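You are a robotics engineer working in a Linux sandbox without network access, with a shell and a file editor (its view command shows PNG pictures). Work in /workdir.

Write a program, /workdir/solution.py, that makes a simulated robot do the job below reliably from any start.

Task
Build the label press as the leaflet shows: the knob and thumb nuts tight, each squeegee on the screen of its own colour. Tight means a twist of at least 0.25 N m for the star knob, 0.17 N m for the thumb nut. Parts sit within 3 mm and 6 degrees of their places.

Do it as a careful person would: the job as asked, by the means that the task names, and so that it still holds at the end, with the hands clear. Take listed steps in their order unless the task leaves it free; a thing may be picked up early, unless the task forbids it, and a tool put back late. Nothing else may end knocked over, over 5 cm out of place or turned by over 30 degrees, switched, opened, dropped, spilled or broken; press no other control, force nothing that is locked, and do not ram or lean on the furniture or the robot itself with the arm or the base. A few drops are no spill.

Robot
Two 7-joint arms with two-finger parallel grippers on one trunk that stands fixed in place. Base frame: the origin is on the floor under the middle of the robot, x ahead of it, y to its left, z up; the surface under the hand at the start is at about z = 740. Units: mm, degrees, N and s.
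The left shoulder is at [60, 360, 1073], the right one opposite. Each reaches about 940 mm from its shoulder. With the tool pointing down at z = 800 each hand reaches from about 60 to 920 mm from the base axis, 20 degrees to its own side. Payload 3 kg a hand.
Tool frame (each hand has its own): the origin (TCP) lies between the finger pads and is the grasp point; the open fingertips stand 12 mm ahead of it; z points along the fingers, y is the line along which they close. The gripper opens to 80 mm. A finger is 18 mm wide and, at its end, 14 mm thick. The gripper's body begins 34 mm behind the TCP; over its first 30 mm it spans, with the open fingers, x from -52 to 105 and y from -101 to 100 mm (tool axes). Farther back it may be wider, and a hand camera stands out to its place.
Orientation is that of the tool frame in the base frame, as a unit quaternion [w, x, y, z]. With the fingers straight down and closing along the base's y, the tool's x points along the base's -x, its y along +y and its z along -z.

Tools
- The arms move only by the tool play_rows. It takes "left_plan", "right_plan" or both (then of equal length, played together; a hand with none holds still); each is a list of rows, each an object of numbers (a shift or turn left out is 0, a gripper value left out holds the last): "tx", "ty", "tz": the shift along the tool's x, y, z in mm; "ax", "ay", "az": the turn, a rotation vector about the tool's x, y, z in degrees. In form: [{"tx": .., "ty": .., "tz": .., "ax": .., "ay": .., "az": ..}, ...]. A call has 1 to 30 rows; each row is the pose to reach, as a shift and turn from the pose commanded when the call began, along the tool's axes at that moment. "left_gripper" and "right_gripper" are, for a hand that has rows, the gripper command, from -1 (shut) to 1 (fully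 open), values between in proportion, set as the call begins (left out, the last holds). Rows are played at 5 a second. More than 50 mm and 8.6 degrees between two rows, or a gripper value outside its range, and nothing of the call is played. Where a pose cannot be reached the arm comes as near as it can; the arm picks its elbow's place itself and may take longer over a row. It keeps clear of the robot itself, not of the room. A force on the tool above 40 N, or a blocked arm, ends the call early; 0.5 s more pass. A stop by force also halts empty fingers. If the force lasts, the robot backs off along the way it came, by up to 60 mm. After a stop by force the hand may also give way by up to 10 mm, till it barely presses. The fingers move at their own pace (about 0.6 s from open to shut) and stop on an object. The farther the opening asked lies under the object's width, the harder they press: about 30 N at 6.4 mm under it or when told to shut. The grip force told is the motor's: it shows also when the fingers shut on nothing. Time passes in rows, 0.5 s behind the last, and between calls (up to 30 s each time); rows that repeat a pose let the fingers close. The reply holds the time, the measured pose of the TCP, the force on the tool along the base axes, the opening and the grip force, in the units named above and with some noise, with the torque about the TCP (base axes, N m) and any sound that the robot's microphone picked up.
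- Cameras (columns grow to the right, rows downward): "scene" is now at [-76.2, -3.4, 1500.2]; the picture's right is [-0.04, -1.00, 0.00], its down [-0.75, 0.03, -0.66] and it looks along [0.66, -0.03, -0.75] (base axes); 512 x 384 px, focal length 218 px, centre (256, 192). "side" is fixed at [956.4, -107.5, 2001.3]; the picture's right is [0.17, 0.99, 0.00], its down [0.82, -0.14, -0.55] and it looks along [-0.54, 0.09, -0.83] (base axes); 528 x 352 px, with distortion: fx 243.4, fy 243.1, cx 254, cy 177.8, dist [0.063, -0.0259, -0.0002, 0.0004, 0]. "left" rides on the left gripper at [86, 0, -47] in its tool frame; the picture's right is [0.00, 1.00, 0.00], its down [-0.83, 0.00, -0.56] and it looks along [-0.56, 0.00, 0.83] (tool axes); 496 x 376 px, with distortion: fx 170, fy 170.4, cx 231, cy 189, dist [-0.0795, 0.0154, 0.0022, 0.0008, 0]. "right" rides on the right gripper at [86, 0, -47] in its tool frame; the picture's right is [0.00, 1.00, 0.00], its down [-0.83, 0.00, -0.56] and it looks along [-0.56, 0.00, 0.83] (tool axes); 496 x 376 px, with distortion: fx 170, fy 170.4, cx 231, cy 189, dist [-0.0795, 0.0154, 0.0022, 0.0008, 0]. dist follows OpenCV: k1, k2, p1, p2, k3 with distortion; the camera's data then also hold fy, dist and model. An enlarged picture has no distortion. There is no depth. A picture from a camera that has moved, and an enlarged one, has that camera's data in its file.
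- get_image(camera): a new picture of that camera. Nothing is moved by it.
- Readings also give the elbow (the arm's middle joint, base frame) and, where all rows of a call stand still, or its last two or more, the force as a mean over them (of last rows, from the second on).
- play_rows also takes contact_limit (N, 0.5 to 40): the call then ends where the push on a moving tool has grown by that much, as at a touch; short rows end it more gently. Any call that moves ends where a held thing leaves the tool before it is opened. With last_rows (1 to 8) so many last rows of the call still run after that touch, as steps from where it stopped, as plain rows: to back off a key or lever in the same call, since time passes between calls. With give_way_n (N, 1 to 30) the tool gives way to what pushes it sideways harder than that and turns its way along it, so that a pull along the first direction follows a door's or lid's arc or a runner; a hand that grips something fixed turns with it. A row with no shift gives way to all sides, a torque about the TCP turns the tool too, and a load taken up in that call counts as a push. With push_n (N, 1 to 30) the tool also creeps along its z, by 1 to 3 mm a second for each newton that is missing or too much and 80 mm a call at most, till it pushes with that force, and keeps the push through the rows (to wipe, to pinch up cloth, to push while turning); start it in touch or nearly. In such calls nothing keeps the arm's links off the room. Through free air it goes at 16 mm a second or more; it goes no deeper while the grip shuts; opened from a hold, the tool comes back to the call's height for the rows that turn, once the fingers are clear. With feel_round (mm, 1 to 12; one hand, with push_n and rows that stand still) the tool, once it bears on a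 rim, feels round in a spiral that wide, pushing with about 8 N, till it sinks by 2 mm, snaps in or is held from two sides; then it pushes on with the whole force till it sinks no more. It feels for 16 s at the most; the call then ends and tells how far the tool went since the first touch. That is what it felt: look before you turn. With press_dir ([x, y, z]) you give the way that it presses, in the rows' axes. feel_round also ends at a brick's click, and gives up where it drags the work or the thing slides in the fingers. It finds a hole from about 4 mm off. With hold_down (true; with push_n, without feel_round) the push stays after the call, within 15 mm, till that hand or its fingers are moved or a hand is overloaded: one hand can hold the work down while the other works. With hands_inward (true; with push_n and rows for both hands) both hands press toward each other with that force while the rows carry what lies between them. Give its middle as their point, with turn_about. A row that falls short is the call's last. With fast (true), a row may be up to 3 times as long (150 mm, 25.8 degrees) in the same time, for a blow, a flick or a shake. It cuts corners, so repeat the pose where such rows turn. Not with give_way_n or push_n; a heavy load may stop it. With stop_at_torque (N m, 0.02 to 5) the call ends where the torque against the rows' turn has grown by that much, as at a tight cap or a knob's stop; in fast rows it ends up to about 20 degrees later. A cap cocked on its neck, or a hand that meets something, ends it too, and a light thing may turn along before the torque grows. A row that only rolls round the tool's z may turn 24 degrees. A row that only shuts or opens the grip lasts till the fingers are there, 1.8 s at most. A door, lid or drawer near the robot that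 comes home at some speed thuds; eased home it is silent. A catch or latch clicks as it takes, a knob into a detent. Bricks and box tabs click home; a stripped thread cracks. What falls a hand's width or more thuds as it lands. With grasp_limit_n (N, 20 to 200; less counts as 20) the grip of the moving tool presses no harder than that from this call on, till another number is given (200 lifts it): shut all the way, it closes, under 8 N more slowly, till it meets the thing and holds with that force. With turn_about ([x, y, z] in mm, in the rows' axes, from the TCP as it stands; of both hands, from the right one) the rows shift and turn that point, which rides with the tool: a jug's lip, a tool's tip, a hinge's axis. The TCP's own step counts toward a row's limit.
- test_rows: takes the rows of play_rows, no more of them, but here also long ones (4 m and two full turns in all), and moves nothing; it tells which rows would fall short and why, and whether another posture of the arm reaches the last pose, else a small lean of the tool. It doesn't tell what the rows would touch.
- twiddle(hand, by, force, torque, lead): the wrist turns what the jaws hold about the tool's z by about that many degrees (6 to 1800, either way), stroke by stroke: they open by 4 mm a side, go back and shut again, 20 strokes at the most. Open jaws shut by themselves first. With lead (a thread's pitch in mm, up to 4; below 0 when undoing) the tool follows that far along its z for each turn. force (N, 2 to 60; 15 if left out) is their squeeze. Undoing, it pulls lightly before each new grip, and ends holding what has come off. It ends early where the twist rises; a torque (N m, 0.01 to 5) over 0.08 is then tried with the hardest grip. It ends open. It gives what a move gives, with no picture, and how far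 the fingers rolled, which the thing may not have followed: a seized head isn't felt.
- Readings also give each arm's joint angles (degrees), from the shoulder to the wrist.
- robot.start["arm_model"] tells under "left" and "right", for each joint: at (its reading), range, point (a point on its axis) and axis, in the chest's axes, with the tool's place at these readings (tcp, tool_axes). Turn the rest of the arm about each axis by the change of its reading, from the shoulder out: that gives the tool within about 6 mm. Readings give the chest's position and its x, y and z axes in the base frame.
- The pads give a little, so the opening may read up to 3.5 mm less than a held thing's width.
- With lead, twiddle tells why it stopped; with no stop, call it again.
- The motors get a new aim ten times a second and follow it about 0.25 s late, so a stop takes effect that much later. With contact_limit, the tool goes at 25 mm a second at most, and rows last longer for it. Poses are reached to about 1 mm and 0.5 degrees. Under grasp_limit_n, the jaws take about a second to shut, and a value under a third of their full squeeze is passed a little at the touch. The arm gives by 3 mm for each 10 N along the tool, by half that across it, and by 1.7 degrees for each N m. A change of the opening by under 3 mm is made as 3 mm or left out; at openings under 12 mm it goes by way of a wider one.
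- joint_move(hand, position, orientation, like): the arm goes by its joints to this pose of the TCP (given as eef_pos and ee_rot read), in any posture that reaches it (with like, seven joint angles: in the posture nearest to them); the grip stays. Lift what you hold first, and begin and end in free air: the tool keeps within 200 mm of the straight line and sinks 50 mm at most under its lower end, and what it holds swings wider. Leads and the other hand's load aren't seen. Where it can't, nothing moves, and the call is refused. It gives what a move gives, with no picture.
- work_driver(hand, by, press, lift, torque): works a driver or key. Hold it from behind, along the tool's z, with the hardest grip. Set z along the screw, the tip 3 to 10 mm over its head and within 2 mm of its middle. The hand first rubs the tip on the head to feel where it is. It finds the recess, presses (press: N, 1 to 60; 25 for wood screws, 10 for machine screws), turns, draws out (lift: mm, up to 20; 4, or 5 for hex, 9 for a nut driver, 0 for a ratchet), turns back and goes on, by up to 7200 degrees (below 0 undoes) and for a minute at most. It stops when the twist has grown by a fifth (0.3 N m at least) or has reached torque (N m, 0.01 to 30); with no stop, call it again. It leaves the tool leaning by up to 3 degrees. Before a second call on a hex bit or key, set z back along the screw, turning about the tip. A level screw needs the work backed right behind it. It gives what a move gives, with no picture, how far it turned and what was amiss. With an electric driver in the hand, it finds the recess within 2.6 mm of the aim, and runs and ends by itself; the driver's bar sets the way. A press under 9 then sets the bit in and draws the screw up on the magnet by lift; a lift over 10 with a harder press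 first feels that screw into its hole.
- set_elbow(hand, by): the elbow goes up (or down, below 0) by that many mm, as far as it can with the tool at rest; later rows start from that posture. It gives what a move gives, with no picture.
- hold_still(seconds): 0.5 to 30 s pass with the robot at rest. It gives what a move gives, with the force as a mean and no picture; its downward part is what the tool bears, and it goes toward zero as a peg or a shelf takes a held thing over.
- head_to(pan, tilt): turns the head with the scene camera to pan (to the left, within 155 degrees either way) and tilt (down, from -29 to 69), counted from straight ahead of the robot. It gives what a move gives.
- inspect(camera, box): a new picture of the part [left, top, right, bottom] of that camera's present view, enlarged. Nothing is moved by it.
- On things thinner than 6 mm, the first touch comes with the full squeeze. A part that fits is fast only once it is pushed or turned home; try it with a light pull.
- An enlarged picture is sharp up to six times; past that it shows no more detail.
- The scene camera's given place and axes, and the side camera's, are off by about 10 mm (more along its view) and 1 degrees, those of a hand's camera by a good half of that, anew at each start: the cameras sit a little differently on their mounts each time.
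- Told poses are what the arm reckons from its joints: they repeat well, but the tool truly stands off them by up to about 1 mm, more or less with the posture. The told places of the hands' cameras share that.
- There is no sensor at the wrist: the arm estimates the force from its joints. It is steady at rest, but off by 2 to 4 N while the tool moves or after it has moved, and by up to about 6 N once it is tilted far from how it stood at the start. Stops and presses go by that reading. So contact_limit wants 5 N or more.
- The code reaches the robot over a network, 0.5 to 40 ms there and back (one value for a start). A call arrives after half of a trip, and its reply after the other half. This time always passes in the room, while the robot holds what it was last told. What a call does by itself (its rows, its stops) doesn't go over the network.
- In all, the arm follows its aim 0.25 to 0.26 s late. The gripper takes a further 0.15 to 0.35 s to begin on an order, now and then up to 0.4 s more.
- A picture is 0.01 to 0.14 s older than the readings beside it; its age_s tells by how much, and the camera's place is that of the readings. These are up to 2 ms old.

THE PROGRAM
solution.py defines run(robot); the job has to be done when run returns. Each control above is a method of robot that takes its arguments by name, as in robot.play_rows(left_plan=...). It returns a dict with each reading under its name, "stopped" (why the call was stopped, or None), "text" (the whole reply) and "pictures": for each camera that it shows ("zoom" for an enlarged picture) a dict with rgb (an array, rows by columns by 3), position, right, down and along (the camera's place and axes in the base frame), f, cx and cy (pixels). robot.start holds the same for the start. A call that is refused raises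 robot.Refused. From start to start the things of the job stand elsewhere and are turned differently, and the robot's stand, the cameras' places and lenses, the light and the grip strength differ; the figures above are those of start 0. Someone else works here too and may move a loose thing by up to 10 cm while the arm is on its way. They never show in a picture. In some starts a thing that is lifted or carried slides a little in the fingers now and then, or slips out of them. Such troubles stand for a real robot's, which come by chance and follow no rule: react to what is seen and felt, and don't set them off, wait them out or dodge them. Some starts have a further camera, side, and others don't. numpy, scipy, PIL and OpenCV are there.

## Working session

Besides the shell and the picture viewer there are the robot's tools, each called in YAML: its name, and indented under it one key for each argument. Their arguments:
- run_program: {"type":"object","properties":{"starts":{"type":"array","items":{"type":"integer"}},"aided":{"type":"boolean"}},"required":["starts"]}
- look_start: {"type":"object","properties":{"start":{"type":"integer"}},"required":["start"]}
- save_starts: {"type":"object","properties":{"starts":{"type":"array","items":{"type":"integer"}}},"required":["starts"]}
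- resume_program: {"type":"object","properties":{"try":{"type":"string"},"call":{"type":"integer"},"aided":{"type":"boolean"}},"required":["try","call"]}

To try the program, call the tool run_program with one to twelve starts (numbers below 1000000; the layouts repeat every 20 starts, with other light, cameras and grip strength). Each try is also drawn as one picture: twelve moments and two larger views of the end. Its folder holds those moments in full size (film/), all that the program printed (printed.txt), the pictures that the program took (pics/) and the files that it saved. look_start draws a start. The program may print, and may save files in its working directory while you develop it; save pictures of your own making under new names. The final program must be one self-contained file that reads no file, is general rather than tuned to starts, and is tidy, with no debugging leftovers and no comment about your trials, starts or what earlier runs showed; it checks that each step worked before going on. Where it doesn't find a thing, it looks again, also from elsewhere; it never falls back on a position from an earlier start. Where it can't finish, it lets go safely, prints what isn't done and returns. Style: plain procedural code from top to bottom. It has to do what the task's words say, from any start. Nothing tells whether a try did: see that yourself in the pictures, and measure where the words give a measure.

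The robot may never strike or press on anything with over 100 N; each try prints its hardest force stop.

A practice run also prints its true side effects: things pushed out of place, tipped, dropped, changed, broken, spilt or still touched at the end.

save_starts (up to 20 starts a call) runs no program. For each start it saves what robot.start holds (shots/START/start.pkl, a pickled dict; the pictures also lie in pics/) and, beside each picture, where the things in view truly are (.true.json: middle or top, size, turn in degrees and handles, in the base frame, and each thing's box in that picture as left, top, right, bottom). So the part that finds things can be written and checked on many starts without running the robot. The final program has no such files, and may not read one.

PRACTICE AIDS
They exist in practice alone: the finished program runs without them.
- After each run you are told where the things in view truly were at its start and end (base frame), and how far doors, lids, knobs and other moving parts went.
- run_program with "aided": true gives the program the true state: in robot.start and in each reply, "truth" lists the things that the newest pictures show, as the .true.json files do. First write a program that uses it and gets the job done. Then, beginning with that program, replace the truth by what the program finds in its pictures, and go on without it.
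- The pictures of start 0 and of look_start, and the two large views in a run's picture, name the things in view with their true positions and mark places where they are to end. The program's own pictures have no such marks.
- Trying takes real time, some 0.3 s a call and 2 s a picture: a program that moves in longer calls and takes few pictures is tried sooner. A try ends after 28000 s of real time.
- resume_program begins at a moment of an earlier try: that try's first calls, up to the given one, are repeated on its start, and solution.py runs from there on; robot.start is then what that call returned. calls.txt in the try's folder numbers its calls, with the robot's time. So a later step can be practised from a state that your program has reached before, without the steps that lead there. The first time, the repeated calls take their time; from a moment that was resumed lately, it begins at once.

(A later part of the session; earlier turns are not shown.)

```bash
cd /workdir; cat src/p40_fit.py src/p50_motion.py src/p60_camera.py
```

```text
def edge_maps(view, slack):
    """For eight directions: how clear an edge of that direction lies within slack pixels."""
    if ("maps", slack) not in view:
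        dx, dy = (cv2.Sobel(view["image"], -1, *order, scale=0.125) for order in ((1, 0), (0, 1)))
        slopes = [norm(dx * np.cos(a) + dy * np.sin(a), axis=2).astype(np.float32) for a in np.arange(8) * np.pi / 8]
        disc = cv2.getStructuringElement(cv2.MORPH_ELLIPSE, (2 * slack + 1,) * 2)
        clear = [np.maximum(slopes[k] - slopes[(k + 4) % 8], 0) for k in range(8)]
        maps = [cv2.GaussianBlur(cv2.dilate(c / (c + 3 * view["grain"]), disc), (0, 0), 0.5 + slack / 2) for c in clear]
        view["maps", slack] = np.stack(maps)
    return view["maps", slack]


def scale_of(view, position):
    """Pixels per mm there."""
    return view["focal"][0] / max(20.0, apply(inv(view["pose"]), position)[2])


def grid(reach, step):
    counts = np.broadcast_to(np.ceil(np.asarray(reach, float) / step), 3)
    return np.array(list(itertools.product(*(np.arange(-n, n + 1) * step for n in counts))))


def best_match(view, solids, poses, shifts, step, others=()):
    """Tries every pose with every shift; gives the best score of the shape's edges and its pose."""
    best = 0.0, poses[0]
    maps = edge_maps(view, int(round(0.5 * step * scale_of(view, poses[0][:3, 3]))))
    size = norm(np.ptp(edges_of(solids, 1e4 * UP, 10.0)[0], axis=0))
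    for pose in poses:
        points, tangents = visible_edges(view, solids, pose, size / 28, others)
        if len(points) < 12:
            continue
        points = apply(pose, points)
        normals = normals_of(view, points, tangents @ pose[:3, :3].T)
        bins = np.round(np.arctan2(normals[:, 1], normals[:, 0]) * 8 / np.pi).astype(int) % 8
        pixels = pixels_of(view, points + shifts[:, None])
        shown = inside(view, pixels, 0)
        column, row = np.moveaxis(np.round(pixels * shown[..., None]).astype(int), -1, 0)
        scores = np.where(shown, maps[bins, row, column], 0.2).mean(1)
        if scores.max() > best[0]:
            best = scores.max(), shifted(pose, shifts[scores.argmax()])
    return best


def refine(views, solids, pose, spread, others=(), axes=None, reach=2.0):
    """Fits the shape's edges to the pictures; gives the pose and the share of edges that were met.

    spread is how far the pose may be off: three shifts and three turns, along and about the axes given.
    """
    axes = pose if axes is None else axes
    local, change, spread = inv(axes) @ pose, np.zeros(6), np.asarray(spread, float)

    def posed(values):
        return axes @ frame(values[:3], turn_by(values[3:])) @ local

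    for span in reach * np.array([1, 0.8, 0.55, 0.4, 0.25, 0.2]):
        pose, slopes, offsets, weights, limits = posed(change), [], [], [], []
        for view in views:
            scale = scale_of(view, pose[:3, 3])
            points, tangents = visible_edges(view, solids, pose, max(0.7, 4 / scale), others)
            if len(points) < 5:
                continue
            pixels = pixels_of(view, apply(pose, points))
            normals = normals_of(view, apply(pose, points), tangents @ pose[:3, :3].T)
            offset, clear = edge_offsets(view, pixels, normals, max(2.5, span * scale))
            moved = [pixels_of(view, apply(posed(change + 0.01 * d), points)) - pixels for d in np.eye(6)]
            slopes.append(100 * (np.array(moved) * normals).sum(2).T)
            offsets.append(offset)
            weights.append(clear)
            limits.append(np.full(len(offset), max(0.7, 0.2 * scale, 0.35 * span * scale)))
        if sum(map(len, offsets)) < 12:
            return pose, 0.0
        slopes, offsets, weights, limits = map(np.concatenate, (slopes, offsets, weights, limits))
        update = np.zeros(6)
        for _ in range(6):
            weighted = slopes.T * weights / (1 + ((offsets - slopes @ update) / limits) ** 2) / (2.5 * limits) ** 2
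            update = np.linalg.solve(weighted @ slopes + np.diag(spread ** -2), weighted @ offsets - change / spread ** 2)
        change += update
    met = np.abs(offsets - slopes @ update) < 1.5 * limits
    return posed(change), float(np.mean(met * np.minimum(2 * weights, 1)))


# ---------------------------------------------------------------- moving the arms

def act(name, **arguments):
    reply = getattr(state["robot"], name)(**arguments)
    if "left_eef_pos" in reply:
        state["readings"], state["settled"] = reply, name == "hold_still"
    return reply


def reading(hand, name):
    return state["readings"][f"{hand}_{name}"]


def tool_of(hand):
    w, x, y, z = reading(hand, "ee_rot")
    return frame(reading(hand, "eef_pos"), Rotation.from_quat([x, y, z, w]).as_matrix())


def settle():
    if not state["settled"]:
        act("hold_still", seconds=0.5)


def pointing_down(position, yaw=0.0, lean=0.0):
    """A tool pose. At yaw 0 the camera is on the robot's side; lean tips the fingers away from the camera."""
    return frame(position, turn_z(yaw) @ turn_by([0, -lean, 0]) @ np.diag([-1.0, 1.0, -1.0]))


def shifted(pose, shift):
    return frame(shift) @ pose


def shoulder_of(hand):
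    return np.array([60.0, 360.0 * SIDE[hand], 1073.0])


def bearing_of(hand, position):
    away = position - shoulder_of(hand)
    return np.degrees(np.arctan2(away[1], away[0]))


def twist_of(hand, pose):
    """How far the hand is turned from the middle of its range."""
    return wrap(yaw_of(pose @ pointing_down((0, 0, 0))) - bearing_of(hand, pose[:3, 3]) + 28 * SIDE[hand])


def stretch_of(hand, pose):
    """The distance from shoulder to wrist that this pose needs."""
    away = apply(inv(pose), shoulder_of(hand)) + [0, 0, 207]
    return np.hypot(norm(away[:2]) - 88, away[2])


def within_reach(hand, pose):
    return 300 < stretch_of(hand, pose) < 706 and abs(twist_of(hand, pose)) < 168


def play(hand, poses, **options):
    origin = inv(tool_of(hand))
    rows = []
    for pose in poses:
        step = origin @ pose
        numbers = np.r_[step[:3, 3], Rotation.from_matrix(step[:3, :3]).as_rotvec(degrees=True)]
        rows.append(dict(zip(("tx", "ty", "tz", "ax", "ay", "az"), map(float, numbers))))
    return act("play_rows", **{hand + "_plan": rows}, **options)


def move(hand, goal, step=40.0, **options):
    """Goes straight to the pose, turning the way the wrist allows. Returns why it was stopped, if it was."""
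    for _ in range(8):
        start = tool_of(hand)
        yaw = (twist_of(hand, goal) + bearing_of(hand, goal[:3, 3])
               - twist_of(hand, start) - bearing_of(hand, start[:3, 3]))
        tilt = Rotation.from_matrix(start[:3, :3].T @ turn_z(-yaw) @ goal[:3, :3]).as_rotvec(degrees=True)
        shift = goal[:3, 3] - start[:3, 3]
        count = int(max(norm(shift) / step, np.hypot(yaw, norm(tilt)) / 7.5)) + 1
        shares = np.arange(1, min(count, 22) + 1) / count
        reply = play(hand, [frame(start[:3, 3] + s * shift, turn_z(s * yaw) @ start[:3, :3] @ turn_by(s * tilt))
                            for s in shares], **options)
        if reply["stopped"] or count <= 22:
            break
    return reply["stopped"]


def miss_of(hand, goal):
    error = inv(tool_of(hand)) @ goal
    return norm(error[:3, 3]), np.degrees(Rotation.from_matrix(error[:3, :3]).magnitude())


def move_exactly(hand, goal):
    for _ in range(3):
        move(hand, goal, 15.0)
        settle()
        if np.abs(tool_of(hand) - goal)[:3, 3].max() < 0.65 and miss_of(hand, goal)[1] < 0.55:
            break


def rise(hand, height=TRAVEL_Z):
    here = tool_of(hand)
    if here[2, 3] < height - 5:
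        move(hand, shifted(here, (height - here[2, 3]) * UP), 25.0)


def travel(hand, goal, height=TRAVEL_Z):
    """Goes up, across at a safe height and down to the pose."""
    rise(hand, height)
    above = shifted(goal, max(0.0, height - goal[2, 3]) * UP)
    for pose in (above, goal)[:1 + (goal[2, 3] < height)]:
        stopped = move(hand, pose, 35.0)
        if not stopped and miss_of(hand, pose)[0] > 6:
            stopped = move(hand, pose, 25.0)
        if stopped or miss_of(hand, pose)[0] > 6 or miss_of(hand, pose)[1] > 5:
            raise Trouble(f"the {hand} hand did not get to where it was sent ({stopped})")


def swing(hand, pose):
    """Goes to a high pose by the joints, into the posture with the elbow straight up."""
    side, bearing = SIDE[hand], bearing_of(hand, pose[:3, 3])
    like = [-side * bearing, 10, 0, 120, 0, 50, side * twist_of(hand, pose) - 28]
    x, y, z, w = Rotation.from_matrix(pose[:3, :3]).as_quat()
    act("joint_move", hand=hand, position=pose[:3, 3].tolist(), orientation=[w, x, y, z], like=[float(a) for a in like])


def set_jaws(hand, opening):
    act("play_rows", **{hand + "_plan": [{"tz": 0.0}] * 4, hand + "_gripper": float(np.clip(opening / 40 - 1, -1, 1))})
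    return reading(hand, "gripper_width")


def park(hand):
    travel(hand, pointing_down((430, 400 * SIDE[hand], 1030)))


# ---------------------------------------------------------------- the hand cameras

def camera_of(hand):
    return tool_of(hand) @ state["mount"][hand]


def photograph(hand, points):
    """An enlarged picture that takes in these points."""
    settle()
    wide = dict(state["wide"][hand], pose=camera_of(hand))
    pixels = pixels_of(wide, points)
    size = np.array(wide["image"].shape[1::-1], float)
    span = size * np.clip((np.ptp(pixels, axis=0) / size).max(), 1 / 6, 0.95)
    corner = np.clip((pixels.min(0) + pixels.max(0) - span) / 2, 0, size - span)
    reply = act("inspect", camera=hand, box=[int(round(v)) for v in np.r_[corner, corner + span]])
    view = make_view(reply["pictures"]["zoom"], wide["pose"])
    view.update(hand=hand, tool=tool_of(hand))
    view["screened"] = [(hand_solids(reading(hand, "gripper_width")), view["tool"], 1.2)]
    if state["held"]:
        view["screened"].append((SOLIDS[kind_of(state["held"])], view["tool"] @ state["in hand"], 2.0))
    return view


def ring_round(centre, radius):
    angles = np.radians(np.arange(0, 360, 30))
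    return centre + radius * np.c_[np.cos(angles), np.sin(angles), 0 * angles]


def viewpoint(hand, target, distance, yaw=0.0, slant=15.0, lean=0.0):
    """The tool pose whose camera sees the target from this distance, slant degrees off the tool's axis."""
    pose = pointing_down((0, 0, 0), yaw, lean)
    sight = np.array([-np.sin(np.radians(slant)), 0, np.cos(np.radians(slant))])
    return shifted(pose, target - apply(pose, state["mount"][hand][:3, 3] + distance * sight))


def rays_of(view, pixels):
    flat_rays = (np.asarray(pixels, float) - view["centre"]) / view["focal"]
    return unit(np.c_[flat_rays, np.ones(len(flat_rays))])


def on_level(view, pixels, height):
    rays = rays_of(view, pixels) @ view["pose"][:3, :3].T
    return view["pose"][:3, 3] + rays * ((height - view["pose"][2, 3]) / np.minimum(rays[:, 2:], -0.05))


def texture_marks(view, middle):
    """SIFT marks of the table, taken from the picture as it would look from straight above."""
    steps = np.arange(-220, 220, 0.8)
    x, y = np.meshgrid(middle[0] + steps, middle[1] + steps)
    pixels = pixels_of(view, np.dstack([x, y, np.full(x.shape, BOARD_Z)]))
    grey = cv2.cvtColor(sample(view["image"], pixels).astype(np.uint8), cv2.COLOR_RGB2GRAY)
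    mask = inside(view, pixels, 12).astype(np.uint8)
    marks, codes = cv2.SIFT_create(1500, contrastThreshold=0.008, enable_precise_upscale=True).detectAndCompute(grey, mask)
    places = middle + np.array([(steps[0] + 0.8 * m.pt[0], steps[0] + 0.8 * m.pt[1], 0) for m in marks])
    return places, rays_of(view, pixels_of(view, places)), codes


def mount_from_texture(views, middle, mount):
    """The camera's pose on the hand that makes the rays to the same marks meet."""
    pairs = []
    for (one, a), (two, b) in itertools.combinations([(v["tool"], texture_marks(v, middle)) for v in views], 2):
        found = [(m.queryIdx, m.trainIdx) for m, second in cv2.BFMatcher().knnMatch(a[2], b[2], k=2)
                 if m.distance < 0.78 * second.distance and norm(a[0][m.queryIdx] - b[0][m.trainIdx]) < 45]
        if found:
            i, j = np.array(found).T
            pairs.append((one, a[1][i], two, b[1][j]))

    def gaps(change):
        trial = mount @ frame(change[:3], turn_by(change[3:]))
        misses = [change / [40, 40, 40, 4, 4, 4]]
        for one, rays_one, two, rays_two in pairs:
            one, two = one @ trial, two @ trial
            misses.append(unit(np.cross(rays_one @ one[:3, :3].T, rays_two @ two[:3, :3].T)) @ (two - one)[:3, 3])
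        return np.concatenate(misses)

    change = np.zeros(6)
    for scale in (4.0, 1.5, 0.5):
        change = least_squares(gaps, change, loss="cauchy", f_scale=scale).x
    return mount @ frame(change[:3], turn_by(change[3:])), int((np.abs(gaps(change)) < 1.0).sum())


def tray_middle(hand):
    return np.array([605.0, 310.0 * SIDE[hand], BOARD_Z])


def survey(hand):
    """Pictures of this hand's side of the table from several wrist turns."""
    views = []
    for distance, yaw, slant, lean in ((330, 0, 12, 0), (280, 85, 22, 0), (280, 165, 18, 0),
                                       (270, 60, 30, -15), (270, -55, 25, 0), (290, 0, 15, 22)):
        travel(hand, viewpoint(hand, tray_middle(hand), distance, -yaw * SIDE[hand], slant, lean))
        act("hold_still", seconds=1.0)
        views.append(photograph(hand, ring_round(tray_middle(hand), 0.58 * distance)))
    return views


def calibrate(hand):
    """Finds how the camera sits on the hand and how it renders wood. Returns the survey's views."""
    picture = state["robot"].start["pictures"][hand]
    axes = state["start tool"][hand][:3, :3].T @ np.array([picture["right"], picture["down"], picture["along"]]).T
    state["mount"][hand] = frame((86, 0, -47), Rotation.from_matrix(axes).as_matrix())
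    state["wide"][hand] = make_view(picture, None)
    views = []
    for _ in range(2):
        views += survey(hand)
        state["mount"][hand], marks = mount_from_texture(views, tray_middle(hand), state["mount"][hand])
        if marks > 200:
            break
    else:
        raise Trouble(f"the {hand} camera could not be calibrated")
    for view in views:
        view["pose"] = view["tool"] @ state["mount"][hand]
    state["wood"][hand] = np.median([np.median(np.log(view["image"] + 8), (0, 1)) for view in views], 0)
    return views
```

```bash
cd /workdir; cat src/p70_find.py src/p75_plan.py src/p80_handle.py src/p90_run.py
```

```text
# ---------------------------------------------------------------- finding parts by colour and outline

# Colours as log(red / green) and log(blue / green), each less that of the table's wood.
TINTS = {"wood": (0.0, 0.0), "grey": (-0.15, 0.22), "red": (0.95, 0.24), "yellow": (0.08, -0.75),
         "blue": (-0.45, 0.8), "orange": (0.46, -0.37), "green": (-0.45, 0.12), "violet": (0.0, 0.6)}
PAINT = {"base": "green", "platen": "light", "spacer": "black", "ring": "yellow", "collar": "light", "hub": "grey",
         "pin": "orange", "knob": "grey", "nut": "yellow", "leaflet": "light"}
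OUTLINE_LEVEL = {"base": 9, "platen": 42, "spacer": 29, "ring": 9, "collar": 7, "hub": 7, "pin": 44, "knob": 19,
                 "nut": 15, "screen": 13, "squeegee": 36}
CELL = 1.5


def hand_mask(view):
    """Which pixels show the hand or what it holds."""
    height, width = view["image"].shape[:2]
    pixels = np.mgrid[2:width:4, 2:height:4].T
    eye = view["pose"][:3, 3]
    points = apply(view["pose"], 400 * rays_of(view, pixels.reshape(-1, 2)))
    hidden = sum(blocked(solids, apply(inv(place), points), apply(inv(place), eye), margin + 1)
                 for solids, place, margin in view["screened"])
    return cv2.resize(hidden.reshape(pixels.shape[:2]).astype(np.float32), (width, height)) > 0


def paint_map(view, name):
    """How much each pixel looks like this part's colour, from 0 to 1; NaN on the hand."""
    paint = PAINT.get(kind_of(name), name.split()[0])
    if paint not in view:
        logs = np.log(view["image"] + 8) - state["wood"][view["hand"]]
        nearness = {tint: 1 / np.square(1e-3 + np.square(logs[..., ::2] - logs[..., 1:2] - centre).sum(2))
                    for tint, centre in TINTS.items()}
        shade = {"black": 0.3 - 1.5 * logs.mean(2), "light": 1.0 + 1.5 * logs.mean(2)}.get(paint, 1.0)
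        share = nearness.get(paint, nearness["grey"]) / sum(nearness.values())
        view[paint] = np.where(hand_mask(view), np.nan, share * np.clip(shade, 0, 1)).astype(np.float32)
    return view[paint]


def level_grid(centre, reach, z):
    steps = CELL * np.arange(-int(reach / CELL), int(reach / CELL) + 1)
    x, y = np.meshgrid(centre[0] + steps, centre[1] + steps)
    return np.c_[x.ravel(), y.ravel(), np.full(x.size, z)], x.shape


def paint_at(views, name, points, shape):
    """How well the views agree that these points have the part's colour."""
    values = []
    for view in views:
        pixels = pixels_of(view, points).reshape(shape + (2,))
        values.append(np.where(inside(view, pixels, 1), sample(paint_map(view, name), pixels), np.nan))
    values = np.ma.masked_invalid(values)
    return (values.mean(0) * (0.4 + 0.6 * np.sqrt(values.min(0)))).filled(0.0)


def outline_kernel(kind, pose, level):
    """Weights that sum the colour inside the part's cross-section, less that in a band round it."""
    points, shape = level_grid((0, 0), RADIUS[kind] + 8, level)
    points = apply(inv(pose), points)
    solid = distance_to(SOLIDS[kind], points) < 0
    for _, centre, radius, _ in (s for s in SOLIDS[kind] if s[0] == "hole" and s[3] < points[0, 2] + 3):
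        solid &= norm(points[:, :2] - centre, axis=1) > radius
    solid = solid.reshape(shape).astype(np.float32)
    band = cv2.dilate(solid, cv2.getStructuringElement(cv2.MORPH_ELLIPSE, (7, 7))) - solid
    return solid / solid.sum() - band / band.sum()


def others_than(*names, margin=0.5):
    return [(SOLIDS[kind_of(name)], pose, margin) for name, pose in state["pose"].items() if name not in names]


def outline_matches(views, name, centre, reach, floor):
    """The few poses on this floor at which the part's colour and outline fit best, with their scores."""
    kind, level = kind_of(name), OUTLINE_LEVEL[kind_of(name)]
    points, shape = level_grid(centre, reach + RADIUS[kind], floor + level)
    paint = paint_at(views, name, points, shape).astype(np.float32)
    for solids, pose, _ in others_than(name):
        near = norm(points[:, :2] - pose[:2, 3], axis=1) < 150
        paint.ravel()[np.flatnonzero(near)[distance_to(solids, apply(inv(pose), points[near])) < 2]] = 0
    yaws = np.arange(0, PERIOD.get(kind, 1), min(15.0, 250 / RADIUS[kind]))
    scores = np.array([cv2.filter2D(paint, -1, outline_kernel(kind, flat(0, 0, 0, yaw), level),
                                    borderType=cv2.BORDER_CONSTANT).ravel() for yaw in yaws])
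    matches = []
    for _ in range(5):
        turn, cell = np.unravel_index(scores.argmax(), scores.shape)
        matches.append((scores[turn, cell], flat(*points[cell, :2], floor, yaws[turn])))
        alike = np.abs(wrap(yaws - yaws[turn])) < (60 if PERIOD.get(kind) == 360 else 360)
        scores[np.ix_(alike, norm(points - points[cell], axis=1) < RADIUS[kind])] = -1
    return [(score, pose) for score, pose in matches if score > max(0.3, 0.75 * matches[0][0])]


def locate(views, name, centre, reach):
    """Searches the views for the part, up to reach from this centre. Notes its pose and tells if it was found."""
    kind, best = kind_of(name), 0.35
    floor = TABLE_Z if kind == "base" else BOARD_Z + {"pin": 2, "squeegee": 1}.get(kind, 0)
    for score, pose in outline_matches(views, name, centre, reach, floor):
        pose, support = refine(views, shown_solids(name), pose, (4, 4, 0.3, 0.01, 0.01, 5), others_than(name), reach=4.0)
        if score ** 0.5 * support > best:
            best, state["pose"][name] = score ** 0.5 * support, pose
    return best > 0.35


def search(hand, name, centre):
    """Looks for the part round this place, then farther off, each time from two sides."""
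    for offset in ((0, 0), (-130, 0), (0, 150), (0, -150), (110, 0)):
        spot, views = np.r_[centre[:2] + offset, BOARD_Z], []
        for yaw in (0, -70 * SIDE[hand]):
            pose = viewpoint(hand, spot, 290, yaw)
            if free_to_turn(hand, pose):
                travel(hand, pose)
                views.append(photograph(hand, ring_round(spot, 180)))
        if views and locate(views, name, spot, 170):
            return
    raise Trouble(f"the {name} was not found")


def locate_leaflet(views):
    """Finds the foot of the standing leaflet, the longest straight edge of white, so that the hands keep off it."""
    points, shape = level_grid((800, 0), 480, TABLE_Z + 2)
    white = cv2.erode(paint_at(views, "leaflet", points, shape).astype(np.float32), np.ones((3, 9))) > 0.3
    fronts = points[np.flatnonzero(white & ~np.roll(white, 1, axis=1))] - (4 * CELL, 0, 0)
    fronts, best = fronts[fronts[:, 0] > 700], []
    for yaw in np.arange(-30, 30, 0.5):
        local = fronts @ turn_z(yaw)
        counts, ends = np.histogram(local[:, 0], np.arange(500, 1200, 2.0))
        line = local[np.abs(local[:, 0] - ends[counts.argmax()] - 1) < 4]
        if len(line) > max(len(best), 100):
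            best, middle = line, np.percentile(line, (1, 99), axis=0).mean(0)
            state["pose"]["leaflet"] = flat(*(turn_z(yaw) @ middle)[:2], TABLE_Z, yaw)


# ---------------------------------------------------------------- choosing grips

@functools.lru_cache
def hand_points(opening):
    """Points all over the front of the hand, with its camera."""
    pieces = []
    for _, low, high, _ in [s for s in hand_solids(opening) if s[0] == "box"] + [box(55, 110, -18, 18, -75, -44)]:
        low = np.maximum(low, (-200, -200, -75))
        axes = [np.linspace(a, b, int((b - a) / step) + 2) for a, b, step in zip(low, high, (4, 4, 10))]
        pieces.append(np.stack(np.meshgrid(*axes), -1).reshape(-1, 3))
    return np.vstack(pieces)


def awkwardness(hand, tool, opening, things):
    """Grows as the hand comes near these things or the end of its reach; endless if the pose can't be used."""
    if not within_reach(hand, tool):
        return np.inf
    points, gaps = apply(tool, hand_points(opening)), [99.0]
    for name, pose in things.items():
        kind, local = kind_of(name), apply(inv(pose), points)
        near = (norm(local[:, :2], axis=1) < RADIUS[kind] + 15) & (local[:, 2] < HEIGHT[kind] + 15)
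        if near.any():
            gaps.append(distance_to(SOLIDS[kind], local[near]).min())
    if min(gaps) < 0.3:
        return np.inf
    strain = (twist_of(hand, tool) / 190) ** 4 + np.exp((stretch_of(hand, tool) - 720) / 25)
    return np.exp(-np.array(gaps) / 4).sum() + strain


def free_to_turn(hand, tool):
    """Whether the hand reaches this pose and can turn round there without touching the leaflet."""
    leaflet = state["pose"].get("leaflet", flat(1e4, 0, 0))
    return within_reach(hand, tool) and distance_to(SOLIDS["leaflet"], apply(inv(leaflet) @ tool, [(0, 0, -45)])) > 108


def like_turns(kind):
    """The turns about z that leave the part as it was."""
    return [flat(0, 0, 0, yaw) for yaw in range(0, 360, PERIOD.get(kind, 30))]


def seat_of(name):
    return state["pose"][PLAN[name][1]] @ PLAN[name][2]


def jaws_for(width):
    return min(80.0, width + 10.0)


def best_turn(hand, name, grip, width):
    """Of the like ways to seat the part, the one that suits the hand best: its awkwardness and turn."""
    options = []
    for turn in like_turns(kind_of(name)):
        seat = seat_of(name) @ turn @ flat(0, 0, SLIDE.get(name, 0))
        options.append((awkwardness(hand, seat @ grip, jaws_for(width), {**state["pose"], name: seat}), turn))
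    return min(options, key=lambda option: option[0])


def choose_grip(hand, name):
    """The tool's pose on the part, and the width there, that suit both taking it and fitting it."""
    options = []
    for point, width, yaws in GRIPS[kind_of(name)]:
        fitting = {}
        for yaw in yaws:
            grip, like = pointing_down(point, yaw), yaw % PERIOD.get(kind_of(name), 1)
            if like not in fitting:
                fitting[like] = best_turn(hand, name, grip, width)[0] if name in PLAN else 0.0
            taking = awkwardness(hand, state["pose"][name] @ grip, jaws_for(width), state["pose"])
            options.append((taking + fitting[like] + abs(point[0]) / 20, grip, width))
    cost, grip, width = min(options, key=lambda option: option[0])
    if cost == np.inf:
        raise Trouble(f"there is no room to grip the {name}")
    return grip, width


# ---------------------------------------------------------------- measuring, taking and fitting

def outline_of(name, pose, border=6.0):
    """Points round the posed part that a picture of it should take in."""
    points = edges_of(SOLIDS[kind_of(name)], np.array([1.0, 1.0, 1e4]), 12.0)[0]
    points = np.vstack([points, points * (1, 1, 0)])
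    return apply(pose, points + border * unit(points - points.mean(0)))


def look_down(hand, target, tool, points):
    """A picture from above the target, with the hand turned as it will be at this tool pose."""
    yaw = yaw_of(tool @ pointing_down((0, 0, 0)))
    for slant in (6, 15, 25, 35, 45):
        pose = viewpoint(hand, target, (TRAVEL_Z + 47 - target[2]) / np.cos(np.radians(slant)), yaw, slant)
        pose[2, 3] = TRAVEL_Z
        if free_to_turn(hand, pose):
            break
    travel(hand, pose)
    return photograph(hand, points)


def set_pose(name, pose):
    """Notes a new pose; the base and the hub take the rest of the press with them."""
    change = pose @ inv(state["pose"][name])
    together = state["fitted"] if name in ("base", "hub") and name in state["fitted"] else [name]
    for part in together:
        state["pose"][part] = change @ state["pose"][part]


def measure(views, name, reach=3.0):
    """Measures the part where it is thought to be, and tells if it is there."""
    others = others_than(name, state["held"])
    spread = (reach, reach, 0.3 if len(views) == 1 else 1.0, 0.05, 0.05, reach)
    pose, support = refine(views, shown_solids(name), state["pose"][name], spread, others, reach=reach)
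    if support > 0.45:
        set_pose(name, pose)
    return support > 0.45


def held_pose(view, name, guess, spread, reach=2.0):
    """The part's pose in the hand as this view shows it, and the share of its edges met."""
    bare = dict(view, screened=view["screened"][:1])
    pose, support = refine([bare], shown_solids(name), view["tool"] @ guess, spread, others_than(name),
                           view["tool"], reach)
    return inv(view["tool"]) @ pose, support


def lower(hand, depth, limit=8.0, step=1.5):
    """Goes straight down, slowly, until that far or until it touches."""
    start = tool_of(hand)
    count = int(np.clip(depth / step, 2, 27))
    poses = [shifted(start, -depth * min(1, k / count) * UP) for k in range(1, count + 3)]
    return play(hand, poses, contact_limit=limit)["stopped"]


def grip_part(hand, name):
    """Closes the jaws on the part, after checking from two sides where it is."""
    for _ in range(5):
        grip, width = choose_grip(hand, name)
        set_jaws(hand, jaws_for(width))
        pose = state["pose"][name]
        above = look_down(hand, apply(pose, grip[:3, 3] * (1, 1, 0.5)), pose @ grip, outline_of(name, pose, 12))
        if measure([above], name):
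            hover = (HEIGHT[kind_of(name)] - grip[2, 3] + 22 if name != "base" else 30) * UP
            travel(hand, shifted(state["pose"][name] @ grip, hover))
            close = photograph(hand, outline_of(name, state["pose"][name]))
            if measure([close], name, 2.0) and measure([above, close], name, 1.5):
                move_exactly(hand, shifted(state["pose"][name] @ grip, hover))
                if not lower(hand, tool_of(hand)[2, 3] - (state["pose"][name] @ grip)[2, 3], step=3.0):
                    settle()
                    guess = inv(tool_of(hand)) @ state["pose"][name]
                    if abs(set_jaws(hand, 0) - width + 1) < 4:
                        return guess, width
                    set_jaws(hand, jaws_for(width))
        rise(hand)
        search(hand, name, state["pose"][name][:3, 3])
    raise Trouble(f"the {name} could not be gripped")


LOOSE_IN_HAND = (4, 1, 4, 0.3, 6, 2)


def take(hand, name):
    guess, width = grip_part(hand, name)
    view = photograph(hand, outline_of(name, tool_of(hand) @ guess))
    state["in hand"] = held_pose(view, name, guess, (0.3, 2, 0.3, 0.1, 0.1, 3))[0]
    state["as seen"] = held_pose(view, name, state["in hand"], LOOSE_IN_HAND)[0]
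    state.update(held=name, width=width)
    del state["pose"][name]
    move(hand, shifted(tool_of(hand), 30 * UP), 8.0)
    rise(hand)


def let_go(hand):
    set_jaws(hand, jaws_for(state["width"]))
    state["held"] = None
    move(hand, shifted(tool_of(hand), 25 * UP), 6.0)


def line_up(hand, name):
    """Brings the held part just over its seat. Returns the tool's pose with the part seated."""
    kind, carrier = kind_of(name), PLAN[name][1]
    turn = best_turn(hand, name, inv(state["in hand"]), state["width"])[1]

    def seated():
        return seat_of(name) @ turn @ inv(state["in hand"])

    entry = apply(seat_of(name), (0, 46 * (kind == "screen"), 0.7 * ENTRY[kind]))
    above = look_down(hand, entry, seated(), ring_round(entry, 70))
    if not measure([above], carrier):
        raise Trouble(f"the {carrier} is not where it was")
    hover = (ENTRY[kind] + 8) * UP
    travel(hand, shifted(seated(), hover))
    close = photograph(hand, np.vstack([outline_of(name, tool_of(hand) @ state["in hand"]), ring_round(entry, 25)]))
    measure([above, close], carrier, 1.5)
    seen, support = held_pose(close, name, state["as seen"], LOOSE_IN_HAND)
    slide = seen @ inv(state["as seen"])
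    note("slide", name, slide, support)
    move_exactly(hand, shifted(seated(), hover))
    return seated()


def insert(hand, name):
    goal = line_up(hand, name)
    floor = goal[2, 3] + SLIDE.get(name, -1.5)
    stopped = lower(hand, tool_of(hand)[2, 3] - floor)
    settle()
    note("insert", name, bool(stopped), (tool_of(hand) - goal)[:3, 3], reading(hand, "wrist_force"))


def tighten(hand, name):
    kind = kind_of(name)
    for _ in range(6):
        reply = act("twiddle", hand=hand, by=1440, force=15, torque=TORQUE[kind], lead=PITCH[kind])
        note("twiddle", reply["text"].split("head pan")[1].splitlines()[1:], tool_of(hand)[:3, 3], reading(hand, "torque"))
        if reply["stopped"]:
            break


def fit(name):
    hand = PLAN[name][0]
    take(hand, name)
    insert(hand, name)
    if kind_of(name) in TORQUE:
        tighten(hand, name)
    let_go(hand)
    state["pose"][name] = seat_of(name)
    state["fitted"].append(name)
    rise(hand)
    view = photograph(hand, outline_of(name, state["pose"][name], 10))
    pose, support = refine([view], shown_solids(name), state["pose"][name], (0.7, 0.7, 3, 2, 2, 3), others_than(name), reach=3.0)
    note("check", name, inv(seat_of(name)) @ pose, support)


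# ---------------------------------------------------------------- the job

def find_parts(hand):
    views = calibrate(hand)
    names = [name for name in PLAN if PLAN[name][0] == hand]
    for name in sorted(names, key=lambda name: -RADIUS[kind_of(name)]):
        if not locate(views, name, tray_middle(hand), 220):
            search(hand, name, tray_middle(hand))
    park(hand)
    return views


def draw_base_near():
    """Slides the base by its peg to where both hands reach all round the press."""
    search("right", "base", np.array([620.0, 0.0]))
    goal = flat(585, -15, TABLE_Z, -90) @ flat(0, -POST[1], 0)
    for _ in range(2):
        miss = inv(goal) @ state["pose"]["base"]
        if norm(apply(miss, (*POST, 0))[:2] - POST) < 12 and abs(yaw_of(miss)) < 6:
            break
        guess, state["width"] = grip_part("right", "base")
        target = goal @ inv(guess)
        target[2, 3] = tool_of("right")[2, 3]
        note("drag", move("right", target, 5.0), reading("right", "wrist_force"), reading("right", "gripper_width"))
        let_go("right")
        search("right", "base", goal[:3, 3])


def prepare():
    park("left")
    locate_leaflet(find_parts("right") + find_parts("left"))
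    draw_base_near()


def build():
    for name, (hand, _, _) in PLAN.items():
        if name not in state["fitted"]:
            other = "left" if hand == "right" else "right"
            if tool_of(other)[2, 3] < 1000:
                park(other)
            fit(name)


def run(robot):
    state.update(robot=robot, readings=robot.start, settled=True, mount={}, wide={}, wood={}, pose={},
                 fitted=["base"], held=None)
    state["start tool"] = {hand: tool_of(hand) for hand in SIDE}
    try:
        prepare()
        build()
    except Trouble as trouble:
        print("Not done:", trouble)
```

```bash
cd /workdir; cat /tmp/x.py; ls runs/015_start0; tail -n 90 runs/015_start0/log.txt | cut -c1-260; grep -n -i twiddle runs/013_start0/log.txt | cut -c1-420
```

```text
def build():
    def show(t, h): note(t, h, tool_of(h)[:3,3], reading(h, "joint angles"), reading(h, "elbow"))
    v = _pk.load(open("/workdir/runs/013_start0/v/51.pkl", "rb"))
    f = open("/workdir/runs/013_start0/fits.pkl", "rb"); F = []
    while True:
        try: F.append(_pk.load(f))
        except EOFError: break
    name = "red squeegee"; hand = "left"
    state["pose"] = v["state"]["pose"]; del state["pose"][name]
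    state.update({"in hand": inv(v["tool"]) @ F[-2]["pose"], "as seen": inv(v["tool"]) @ F[-1]["pose"], "held": name, "width": 14})
    travel(hand, pointing_down((620, 250, 1000))); show("high", hand)
    swing(hand, pointing_down((620, 250, 1000))); show("swung", hand)
    insert(hand, name); let_go(hand); state["pose"][name] = seat_of(name); state["fitted"].append(name); rise(hand)
    for name in ("yellow squeegee", "black squeegee", "blue squeegee"):
        fit(name); show("after", hand)
    park(hand); show("park", hand)
    hand = "right"
    set_jaws(hand, 34)
    for name, z, yaw, w in (("red nut", 828, 0, 34), ("yellow nut", 828, 90, 34), ("black nut", 828, 90, 34), ("blue nut", 828, 0, 34), ("knob", 848, 30, 50)):
        p = state["pose"][name][:3, 3]
        set_jaws(hand, w)
        above = look_down(hand, p, pointing_down(p, yaw), ring_round(p, 40))
        measure([above], name)
        p = state["pose"][name][:3, 3]
        g = pointing_down((p[0], p[1], z), yaw + 4)
        travel(hand, shifted(g, 25 * UP)); move_exactly(hand, shifted(g, 25 * UP)); lower(hand, 25, step=3); settle()
        def step(a):
            act("play_rows", right_plan=[{"az": a}] * 2)
            return (round(float(yaw_of(tool_of(hand) @ pointing_down((0, 0, 0)))), 1), reading(hand, "torque")[2])
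        note(name, "open", [step(1.0) for _ in range(4)])
        note("width", set_jaws(hand, 0), reading(hand, "finger_force"), reading(hand, "torque"))
        out = []
        for k in range(24):
            out.append(step(0.5 if k < 6 else 2.0))
            if abs(out[-1][1]) > 0.9: break
        note(name, "shut", out)
        set_jaws(hand, w); note("opened", reading(hand, "torque")); rise(hand)
calls.txt
film
film.png
fits.pkl
log.txt
pics
printed.txt
solution.py
state_617.pkl
state_652.pkl
state_689.pkl
v
[602|1718] high left [619.9 250.5 998.9] [120.1 -81.2 -78.1 113.1 -77.1  96.9  54.7] [ 284.9  588.1 1138. ]
[603|1722] swung left [ 620.1  249.8 1000.3] [ 13.3   8.2  -2.2 119.1   0.5  52.5  10.5] [ 184.   334.  1374.2]
[606|1726]    fit screen [1] sup 0.80 d <-1.87 2.21 -0.91 | 0.00 0.00 -0.91> at [ 590.85 -110.4   800.33] 2.80
[610|1729]    fit screen [1, 2] sup 0.78 d <-0.06 -0.01 -0.64 | 0.02 -0.00 0.06> at [ 590.79 -110.41  799.69] 2.90
[610|1729]    fit squeegee [2] sup 0.93 d <0.01 0.14 0.21 | -0.11 -0.28 0.05> at [ 593.94 -176.69  835.16] 2.70
[610|1729] slide red squeegee <0.01 0.14 0.21 | -0.11 -0.28 0.05> 0.93
[614|1735] insert red squeegee False [ 0.25 -0.54  0.52] [-0.7  1.3  3. ]
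[617|1740] == state yellow squeegee
[621|1745]    fit squeegee [3] sup 0.91 d <-0.01 -0.37 -0.18 | 0.00 0.00 -0.07> at [514.99 188.5  749.71] 6.20
[625|1748]    fit squeegee [4] sup 0.88 d <-0.47 -0.51 -0.05 | -0.01 0.00 -0.00> at [514.57 187.94 749.66] 6.20
[625|1748]    fit squeegee [3, 4] sup 0.59 d <0.47 0.17 -0.50 | -0.02 -0.00 0.07> at [515.02 188.16 749.16] 6.30
[632|1756]    fit squeegee [5] sup 1.00 d <0.15 0.93 -0.05 | 0.04 0.02 -0.00> at [514.96 188.73 749.41] 6.30
[632|1756]    fit squeegee [5] sup 1.00 d <0.35 -0.02 -0.25 | 0.11 0.46 -0.13> at [514.36 188.58 749.67] 6.40
[637|1763]    fit screen [6] sup 0.85 d <0.47 1.69 -1.25 | 0.00 -0.01 -0.71> at [680.69 -10.08 799.83] 93.00
[641|1766]    fit screen [6, 7] sup 0.77 d <-0.11 0.03 0.07 | -0.00 0.04 0.03> at [680.67 -10.19 799.9 ] 93.10
[641|1766]    fit squeegee [7] sup 0.99 d <0.21 0.02 -0.09 | 0.08 0.11 -0.19> at [746.31  -6.98 835.86] -86.60
[641|1766] slide yellow squeegee <0.21 0.02 -0.09 | 0.08 0.11 -0.19> 0.99
[647|1774] insert yellow squeegee False [0.3  0.01 0.33] [-1.2  1.8  3.8]
[652|1780]    fit squeegee [8] sup 1.00 d <-0.09 -0.33 0.46 | 0.03 0.11 -0.05> at [746.91  -6.72 815.34] 93.00
[652|1780] check yellow squeegee <-0.09 -0.33 0.46 | 0.03 0.11 -0.05> 1.00
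[652|1780] after left [746.9  -6.4 900.1] [ 19.6  55.8  14.8  58.9 -13.4  66.7 -53.5] [ 341.1  237.2 1185.1]
[652|1780] == state black squeegee
[656|1785]    fit squeegee [9] sup 0.97 d <0.24 0.15 -0.22 | -0.00 0.00 0.15> at [674.06 206.19 749.69] 6.20
[660|1790]    fit squeegee [10] sup 0.94 d <0.15 0.12 -0.54 | 0.02 0.00 0.22> at [674.2  206.32 749.15] 6.50
[660|1790]    fit squeegee [9, 10] sup 0.87 d <-0.12 -0.05 -0.01 | 0.02 -0.00 -0.10> at [674.09 206.26 749.14] 6.40
[671|1802]    fit squeegee [11] sup 0.93 d <-0.11 -0.40 -0.12 | -0.00 0.00 0.16> at [674.24 205.87 749.26] 6.20
[671|1802]    fit squeegee [11] sup 1.00 d <-0.14 0.01 0.31 | -0.02 -0.66 0.03> at [674.75 205.95 748.95] 6.20
[676|1808]    fit screen [12] sup 0.57 d <-1.08 -0.65 -0.97 | 0.00 0.00 -0.82> at [490.09 -21.89 800.17] -87.10
[680|1812]    fit screen [12, 13] sup 0.72 d <-0.76 -0.16 -0.16 | 0.01 -0.00 -0.10> at [489.9  -21.14 800.01] -87.20
[680|1812]    fit squeegee [13] sup 0.98 d <0.82 -0.12 -0.66 | 0.02 1.09 0.00> at [424.17 -23.82 835.9 ] -87.30
[680|1812] slide black squeegee <0.82 -0.12 -0.66 | 0.02 1.09 0.00> 0.98
[684|1819] insert black squeegee False [-0.27 -1.04 -0.16] [-0.8  2.6  4.4]
[689|1824]    fit squeegee [14] sup 0.90 d <0.31 -0.81 0.25 | -0.02 0.21 0.10> at [423.18 -24.71 815.27] -87.10
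[689|1824] check black squeegee <0.31 -0.81 0.25 | -0.02 0.21 0.10> 0.90
[689|1824] after left [424.  -24.1 899.8] [ 23.1  13.   23.2 131.1  -8.4  37.6 -34.8] [ 181.   273.1 1364.1]
[689|1824] == state blue squeegee
[693|1829]    fit squeegee [15] sup 1.00 d <0.28 -0.21 -0.16 | 0.01 -0.00 0.04> at [594.74 197.25 749.74] 6.30
[697|1833]    fit squeegee [16] sup 0.92 d <-0.15 0.39 -0.31 | 0.01 0.00 0.43> at [594.54 197.62 749.43] 6.70
[697|1833]    fit squeegee [15, 16] sup 0.97 d <0.05 -0.41 -0.23 | 0.01 0.01 -0.31> at [594.64 197.22 749.2 ] 6.40
[704|1841]    fit squeegee [17] sup 0.93 d <0.43 -0.11 -0.44 | -0.00 0.01 -0.38> at [594.39 197.74 749.64] 7.10
[704|1841]    fit squeegee [17] sup 0.99 d <0.77 -0.28 -0.32 | 0.13 0.24 0.78> at [593.93 198.61 749.96] 6.30
[709|1846]    fit screen [18] sup 0.83 d <-0.32 -0.58 -0.45 | 0.01 0.00 -1.00> at [580.65  79.72 800.53] -177.30
[713|1849]    fit screen [18, 19] sup 0.74 d <-0.06 0.28 -0.96 | 0.02 -0.00 0.03> at [580.72  79.44 799.57] -177.20
[713|1849]    fit squeegee [19] sup 0.98 d <-1.78 0.65 0.55 | -0.04 1.52 0.09> at [578.28 146.19 834.76] 2.00
[713|1849] slide blue squeegee <-1.78 0.65 0.55 | -0.04 1.52 0.09> 0.98
[716|1853]   stopped play_rows stopped in row 8 (left hand): the force on the tool changed by as much as was asked; the commanded pose now li
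[717|1854] insert blue squeegee True [ 0.28  0.38 10.88] [-0.1  1.8  0.5]
[722|1859]    fit squeegee [20] sup 1.00 d <0.58 -0.14 0.51 | -0.02 -0.15 0.58> at [576.95 145.51 814.96] -176.70
[722|1859] check blue squeegee <0.58 -0.14 0.51 | -0.02 -0.15 0.58> 1.00
[722|1859] after left [577.8 144.5 899.4] [  6.   16.9  16.7 124.8  -7.8  39.2 -59.5] [ 223.8  318.9 1352. ]
[723|1862] park left [ 430.4  401.5 1030.1] [-11.5 -28.4   5.  153.4   3.   55.   -8.6] [ -14.9  337.  1390.1]
[728|1869]    fit nut [21] sup 0.63 d <-1.29 -0.45 -0.08 | -0.00 -0.00 0.00> at [589.52 -81.07 811.12] 3.70
[742|1883] red nut open [(3.1, -0.08), (2.1, -0.09), (1.1, -0.07), (0.1, -0.15)]
[743|1885] width 23.70 29.80 [ 0.06 -0.05 -0.17]
[767|1907] red nut shut [(-0.1, 0.04), (-0.3, -0.04), (-1.1, 0.05), (-1.3, 0.02), (-2.2, 0.12), (-2.4, 0.0), (-4.4, 0.1), (-6.7, 0.05), (-8.5, 0.07), (-10.9, 0.08), (-12.9, -0.06), (-14.7, 0.0), (-16.4, -0.05), (-18.2, 0.06), (-20.4, 0.11), (-22.1, 0.14), (-24
[768|1908] opened [ 0.18 -0.08 -0.07]
[773|1916]    fit nut [22] sup 0.58 d <-0.90 0.80 0.20 | 0.00 0.00 -0.00> at [649.74 -13.45 811.29] 93.70
[783|1927] yellow nut open [(92.8, -0.05), (91.9, -0.03), (90.8, -0.06), (90.0, -0.03)]
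[784|1928] width 23.70 29.90 [ 0.06 -0.18 -0.04]
[808|1950] yellow nut shut [(89.8, 0.16), (89.0, 0.18), (88.5, 0.08), (88.2, 0.09), (87.6, 0.15), (87.1, 0.04), (85.2, 0.03), (82.9, 0.0), (81.2, 0.02), (79.1, -0.09), (76.8, -0.05), (74.9, 0.03), (73.2, 0.09), (71.4, 0.26), (69.6, 0.05), (67.6, 0.12), (65.3, 
[809|1952] opened [ 0.03 -0.1  -0.13]
[814|1957]    fit nut [23] sup 0.57 d <-0.99 -0.22 0.16 | 0.00 -0.00 -0.00> at [522.47 -19.86 811.29] -86.30
[824|1968] black nut open [(92.8, -0.06), (91.7, -0.06), (90.6, -0.07), (89.7, -0.05)]
[825|1970] width 23.70 29.60 [ 0.11  0.09 -0.03]
[849|1992] black nut shut [(89.5, 0.1), (89.0, 0.07), (88.7, 0.06), (87.9, 0.18), (87.6, 0.15), (87.1, 0.12), (85.2, 0.14), (82.8, -0.11), (80.7, -0.16), (78.7, -0.14), (76.9, -0.21), (75.1, 0.02), (73.2, 0.15), (71.4, 0.21), (69.5, 0.14), (67.4, 0.21), (65.6,
[850|1993] opened [-0.03 -0.17 -0.04]
[855|1998]    fit nut [24] sup 0.70 d <0.56 0.41 0.21 | -0.00 -0.00 -0.00> at [581.92  46.76 811.23] -176.30
[865|2011] blue nut open [(2.9, -0.03), (1.9, 0.01), (0.9, 0.0), (0.0, -0.01)]
[866|2012] width 23.70 30.40 [-0.04  0.05 -0.14]
[890|2034] blue nut shut [(-0.1, 0.09), (-0.9, 0.16), (-1.3, 0.15), (-1.5, 0.11), (-2.4, 0.09), (-2.6, 0.16), (-4.5, 0.13), (-6.5, 0.06), (-8.5, 0.1), (-10.7, 0.05), (-13.0, -0.13), (-14.7, -0.04), (-16.9, 0.0), (-18.8, 0.06), (-20.3, 0.17), (-22.5, 0.11), (-2
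[891|2036] opened [ 0.   -0.09 -0.04]
[896|2043]    fit knob [25] sup 0.79 d <0.10 -1.80 0.26 | -0.00 0.00 -10.51> at [584.83 -16.85 831.37] -96.80
[906|2053] knob open [(33.1, -0.01), (32.2, -0.05), (31.1, -0.11), (30.1, -0.14)]
[907|2055] width 36.80 30.10 [0.29 0.18 0.2 ]
[931|2077] knob shut [(30.1, 0.05), (29.8, 0.42), (29.4, 0.45), (29.0, 0.21), (28.2, 0.41), (27.8, 0.44), (25.9, 0.48), (23.9, 0.37), (21.7, 0.41), (19.7, 0.38), (17.7, 0.26), (15.6, 0.36), (13.4, 0.33), (11.3, 0.33), (9.4, 0.21), (7.3, 0.01), (5.3, 0.15), (4.
[932|2079] opened [ 0.2  -0.03 -0.01]
[933|2081] end; cpu 4.43 pics 25
65:[482|871] twiddle ['fingers rolled: 1100.0', 'strokes: 7'] [589.6 -79.6 834.3] [ 0.12  0.01 -0.01]
66:[483|933] twiddle ['fingers rolled: 900.0', 'strokes: 6'] [589.2 -79.2 833.3] [ 0.05 -0.1  -0.02]
67:[484|981]   stopped twiddle the twist at the wrist rose to the torque asked for
68:[484|981] twiddle ['fingers rolled: 451.0', 'strokes: 5', 'stopped: the twist at the wrist rose to the torque asked for'] [589.7 -79.5 833.1] [ 0.12 -0.1  -0.06]
83:[518|1080] twiddle ['fingers rolled: 1000.0', 'strokes: 7'] [649.4 -12.1 832.9] [-0.02 -0.02 -0.02]
84:[519|1141] twiddle ['fingers rolled: 900.0', 'strokes: 6'] [649.  -12.2 830.5] [ 0.25 -0.11 -0.1 ]
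85:[520|1184]   stopped twiddle the twist at the wrist rose to the torque asked for
86:[520|1184] twiddle ['fingers rolled: 260.0', 'strokes: 5', 'stopped: the twist at the wrist rose to the torque asked for'] [649.1 -12.2 830.5] [ 0.1  -0.15 -0.15]
101:[556|1286] twiddle ['fingers rolled: 1000.0', 'strokes: 7'] [521.3 -18.6 835.5] [ 0.06 -0.02 -0.01]
102:[557|1348] twiddle ['fingers rolled: 900.0', 'strokes: 6'] [521.  -19.2 834.5] [ 0.06 -0.02 -0.04]
103:[558|1430]   stopped twiddle the twist at the wrist rose to the torque asked for
104:[558|1430] twiddle ['fingers rolled: 657.0', 'strokes: 9', 'stopped: the twist at the wrist rose to the torque asked for'] [521.3 -19.6 833.5] [-0.03 -0.18 -0.12]
119:[592|1532] twiddle ['fingers rolled: 1080.0', 'strokes: 7'] [581.7  48.3 834.3] [ 0.05  0.06 -0.01]
120:[593|1595] twiddle ['fingers rolled: 900.0', 'strokes: 6'] [581.6  48.9 832.7] [ 0.09  0.05 -0.08]
121:[594|1656] twiddle ['fingers rolled: 420.0', 'strokes: 7'] [580.8  48.1 833.1] [0.15 0.01 0.01]
122:[595|1684]   stopped twiddle the twist at the wrist rose to the torque asked for
123:[595|1684] twiddle ['fingers rolled: 155.0', 'strokes: 4', 'stopped: the twist at the wrist rose to the torque asked for'] [582.   48.3 833.6] [ 0.03  0.15 -0.08]
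```

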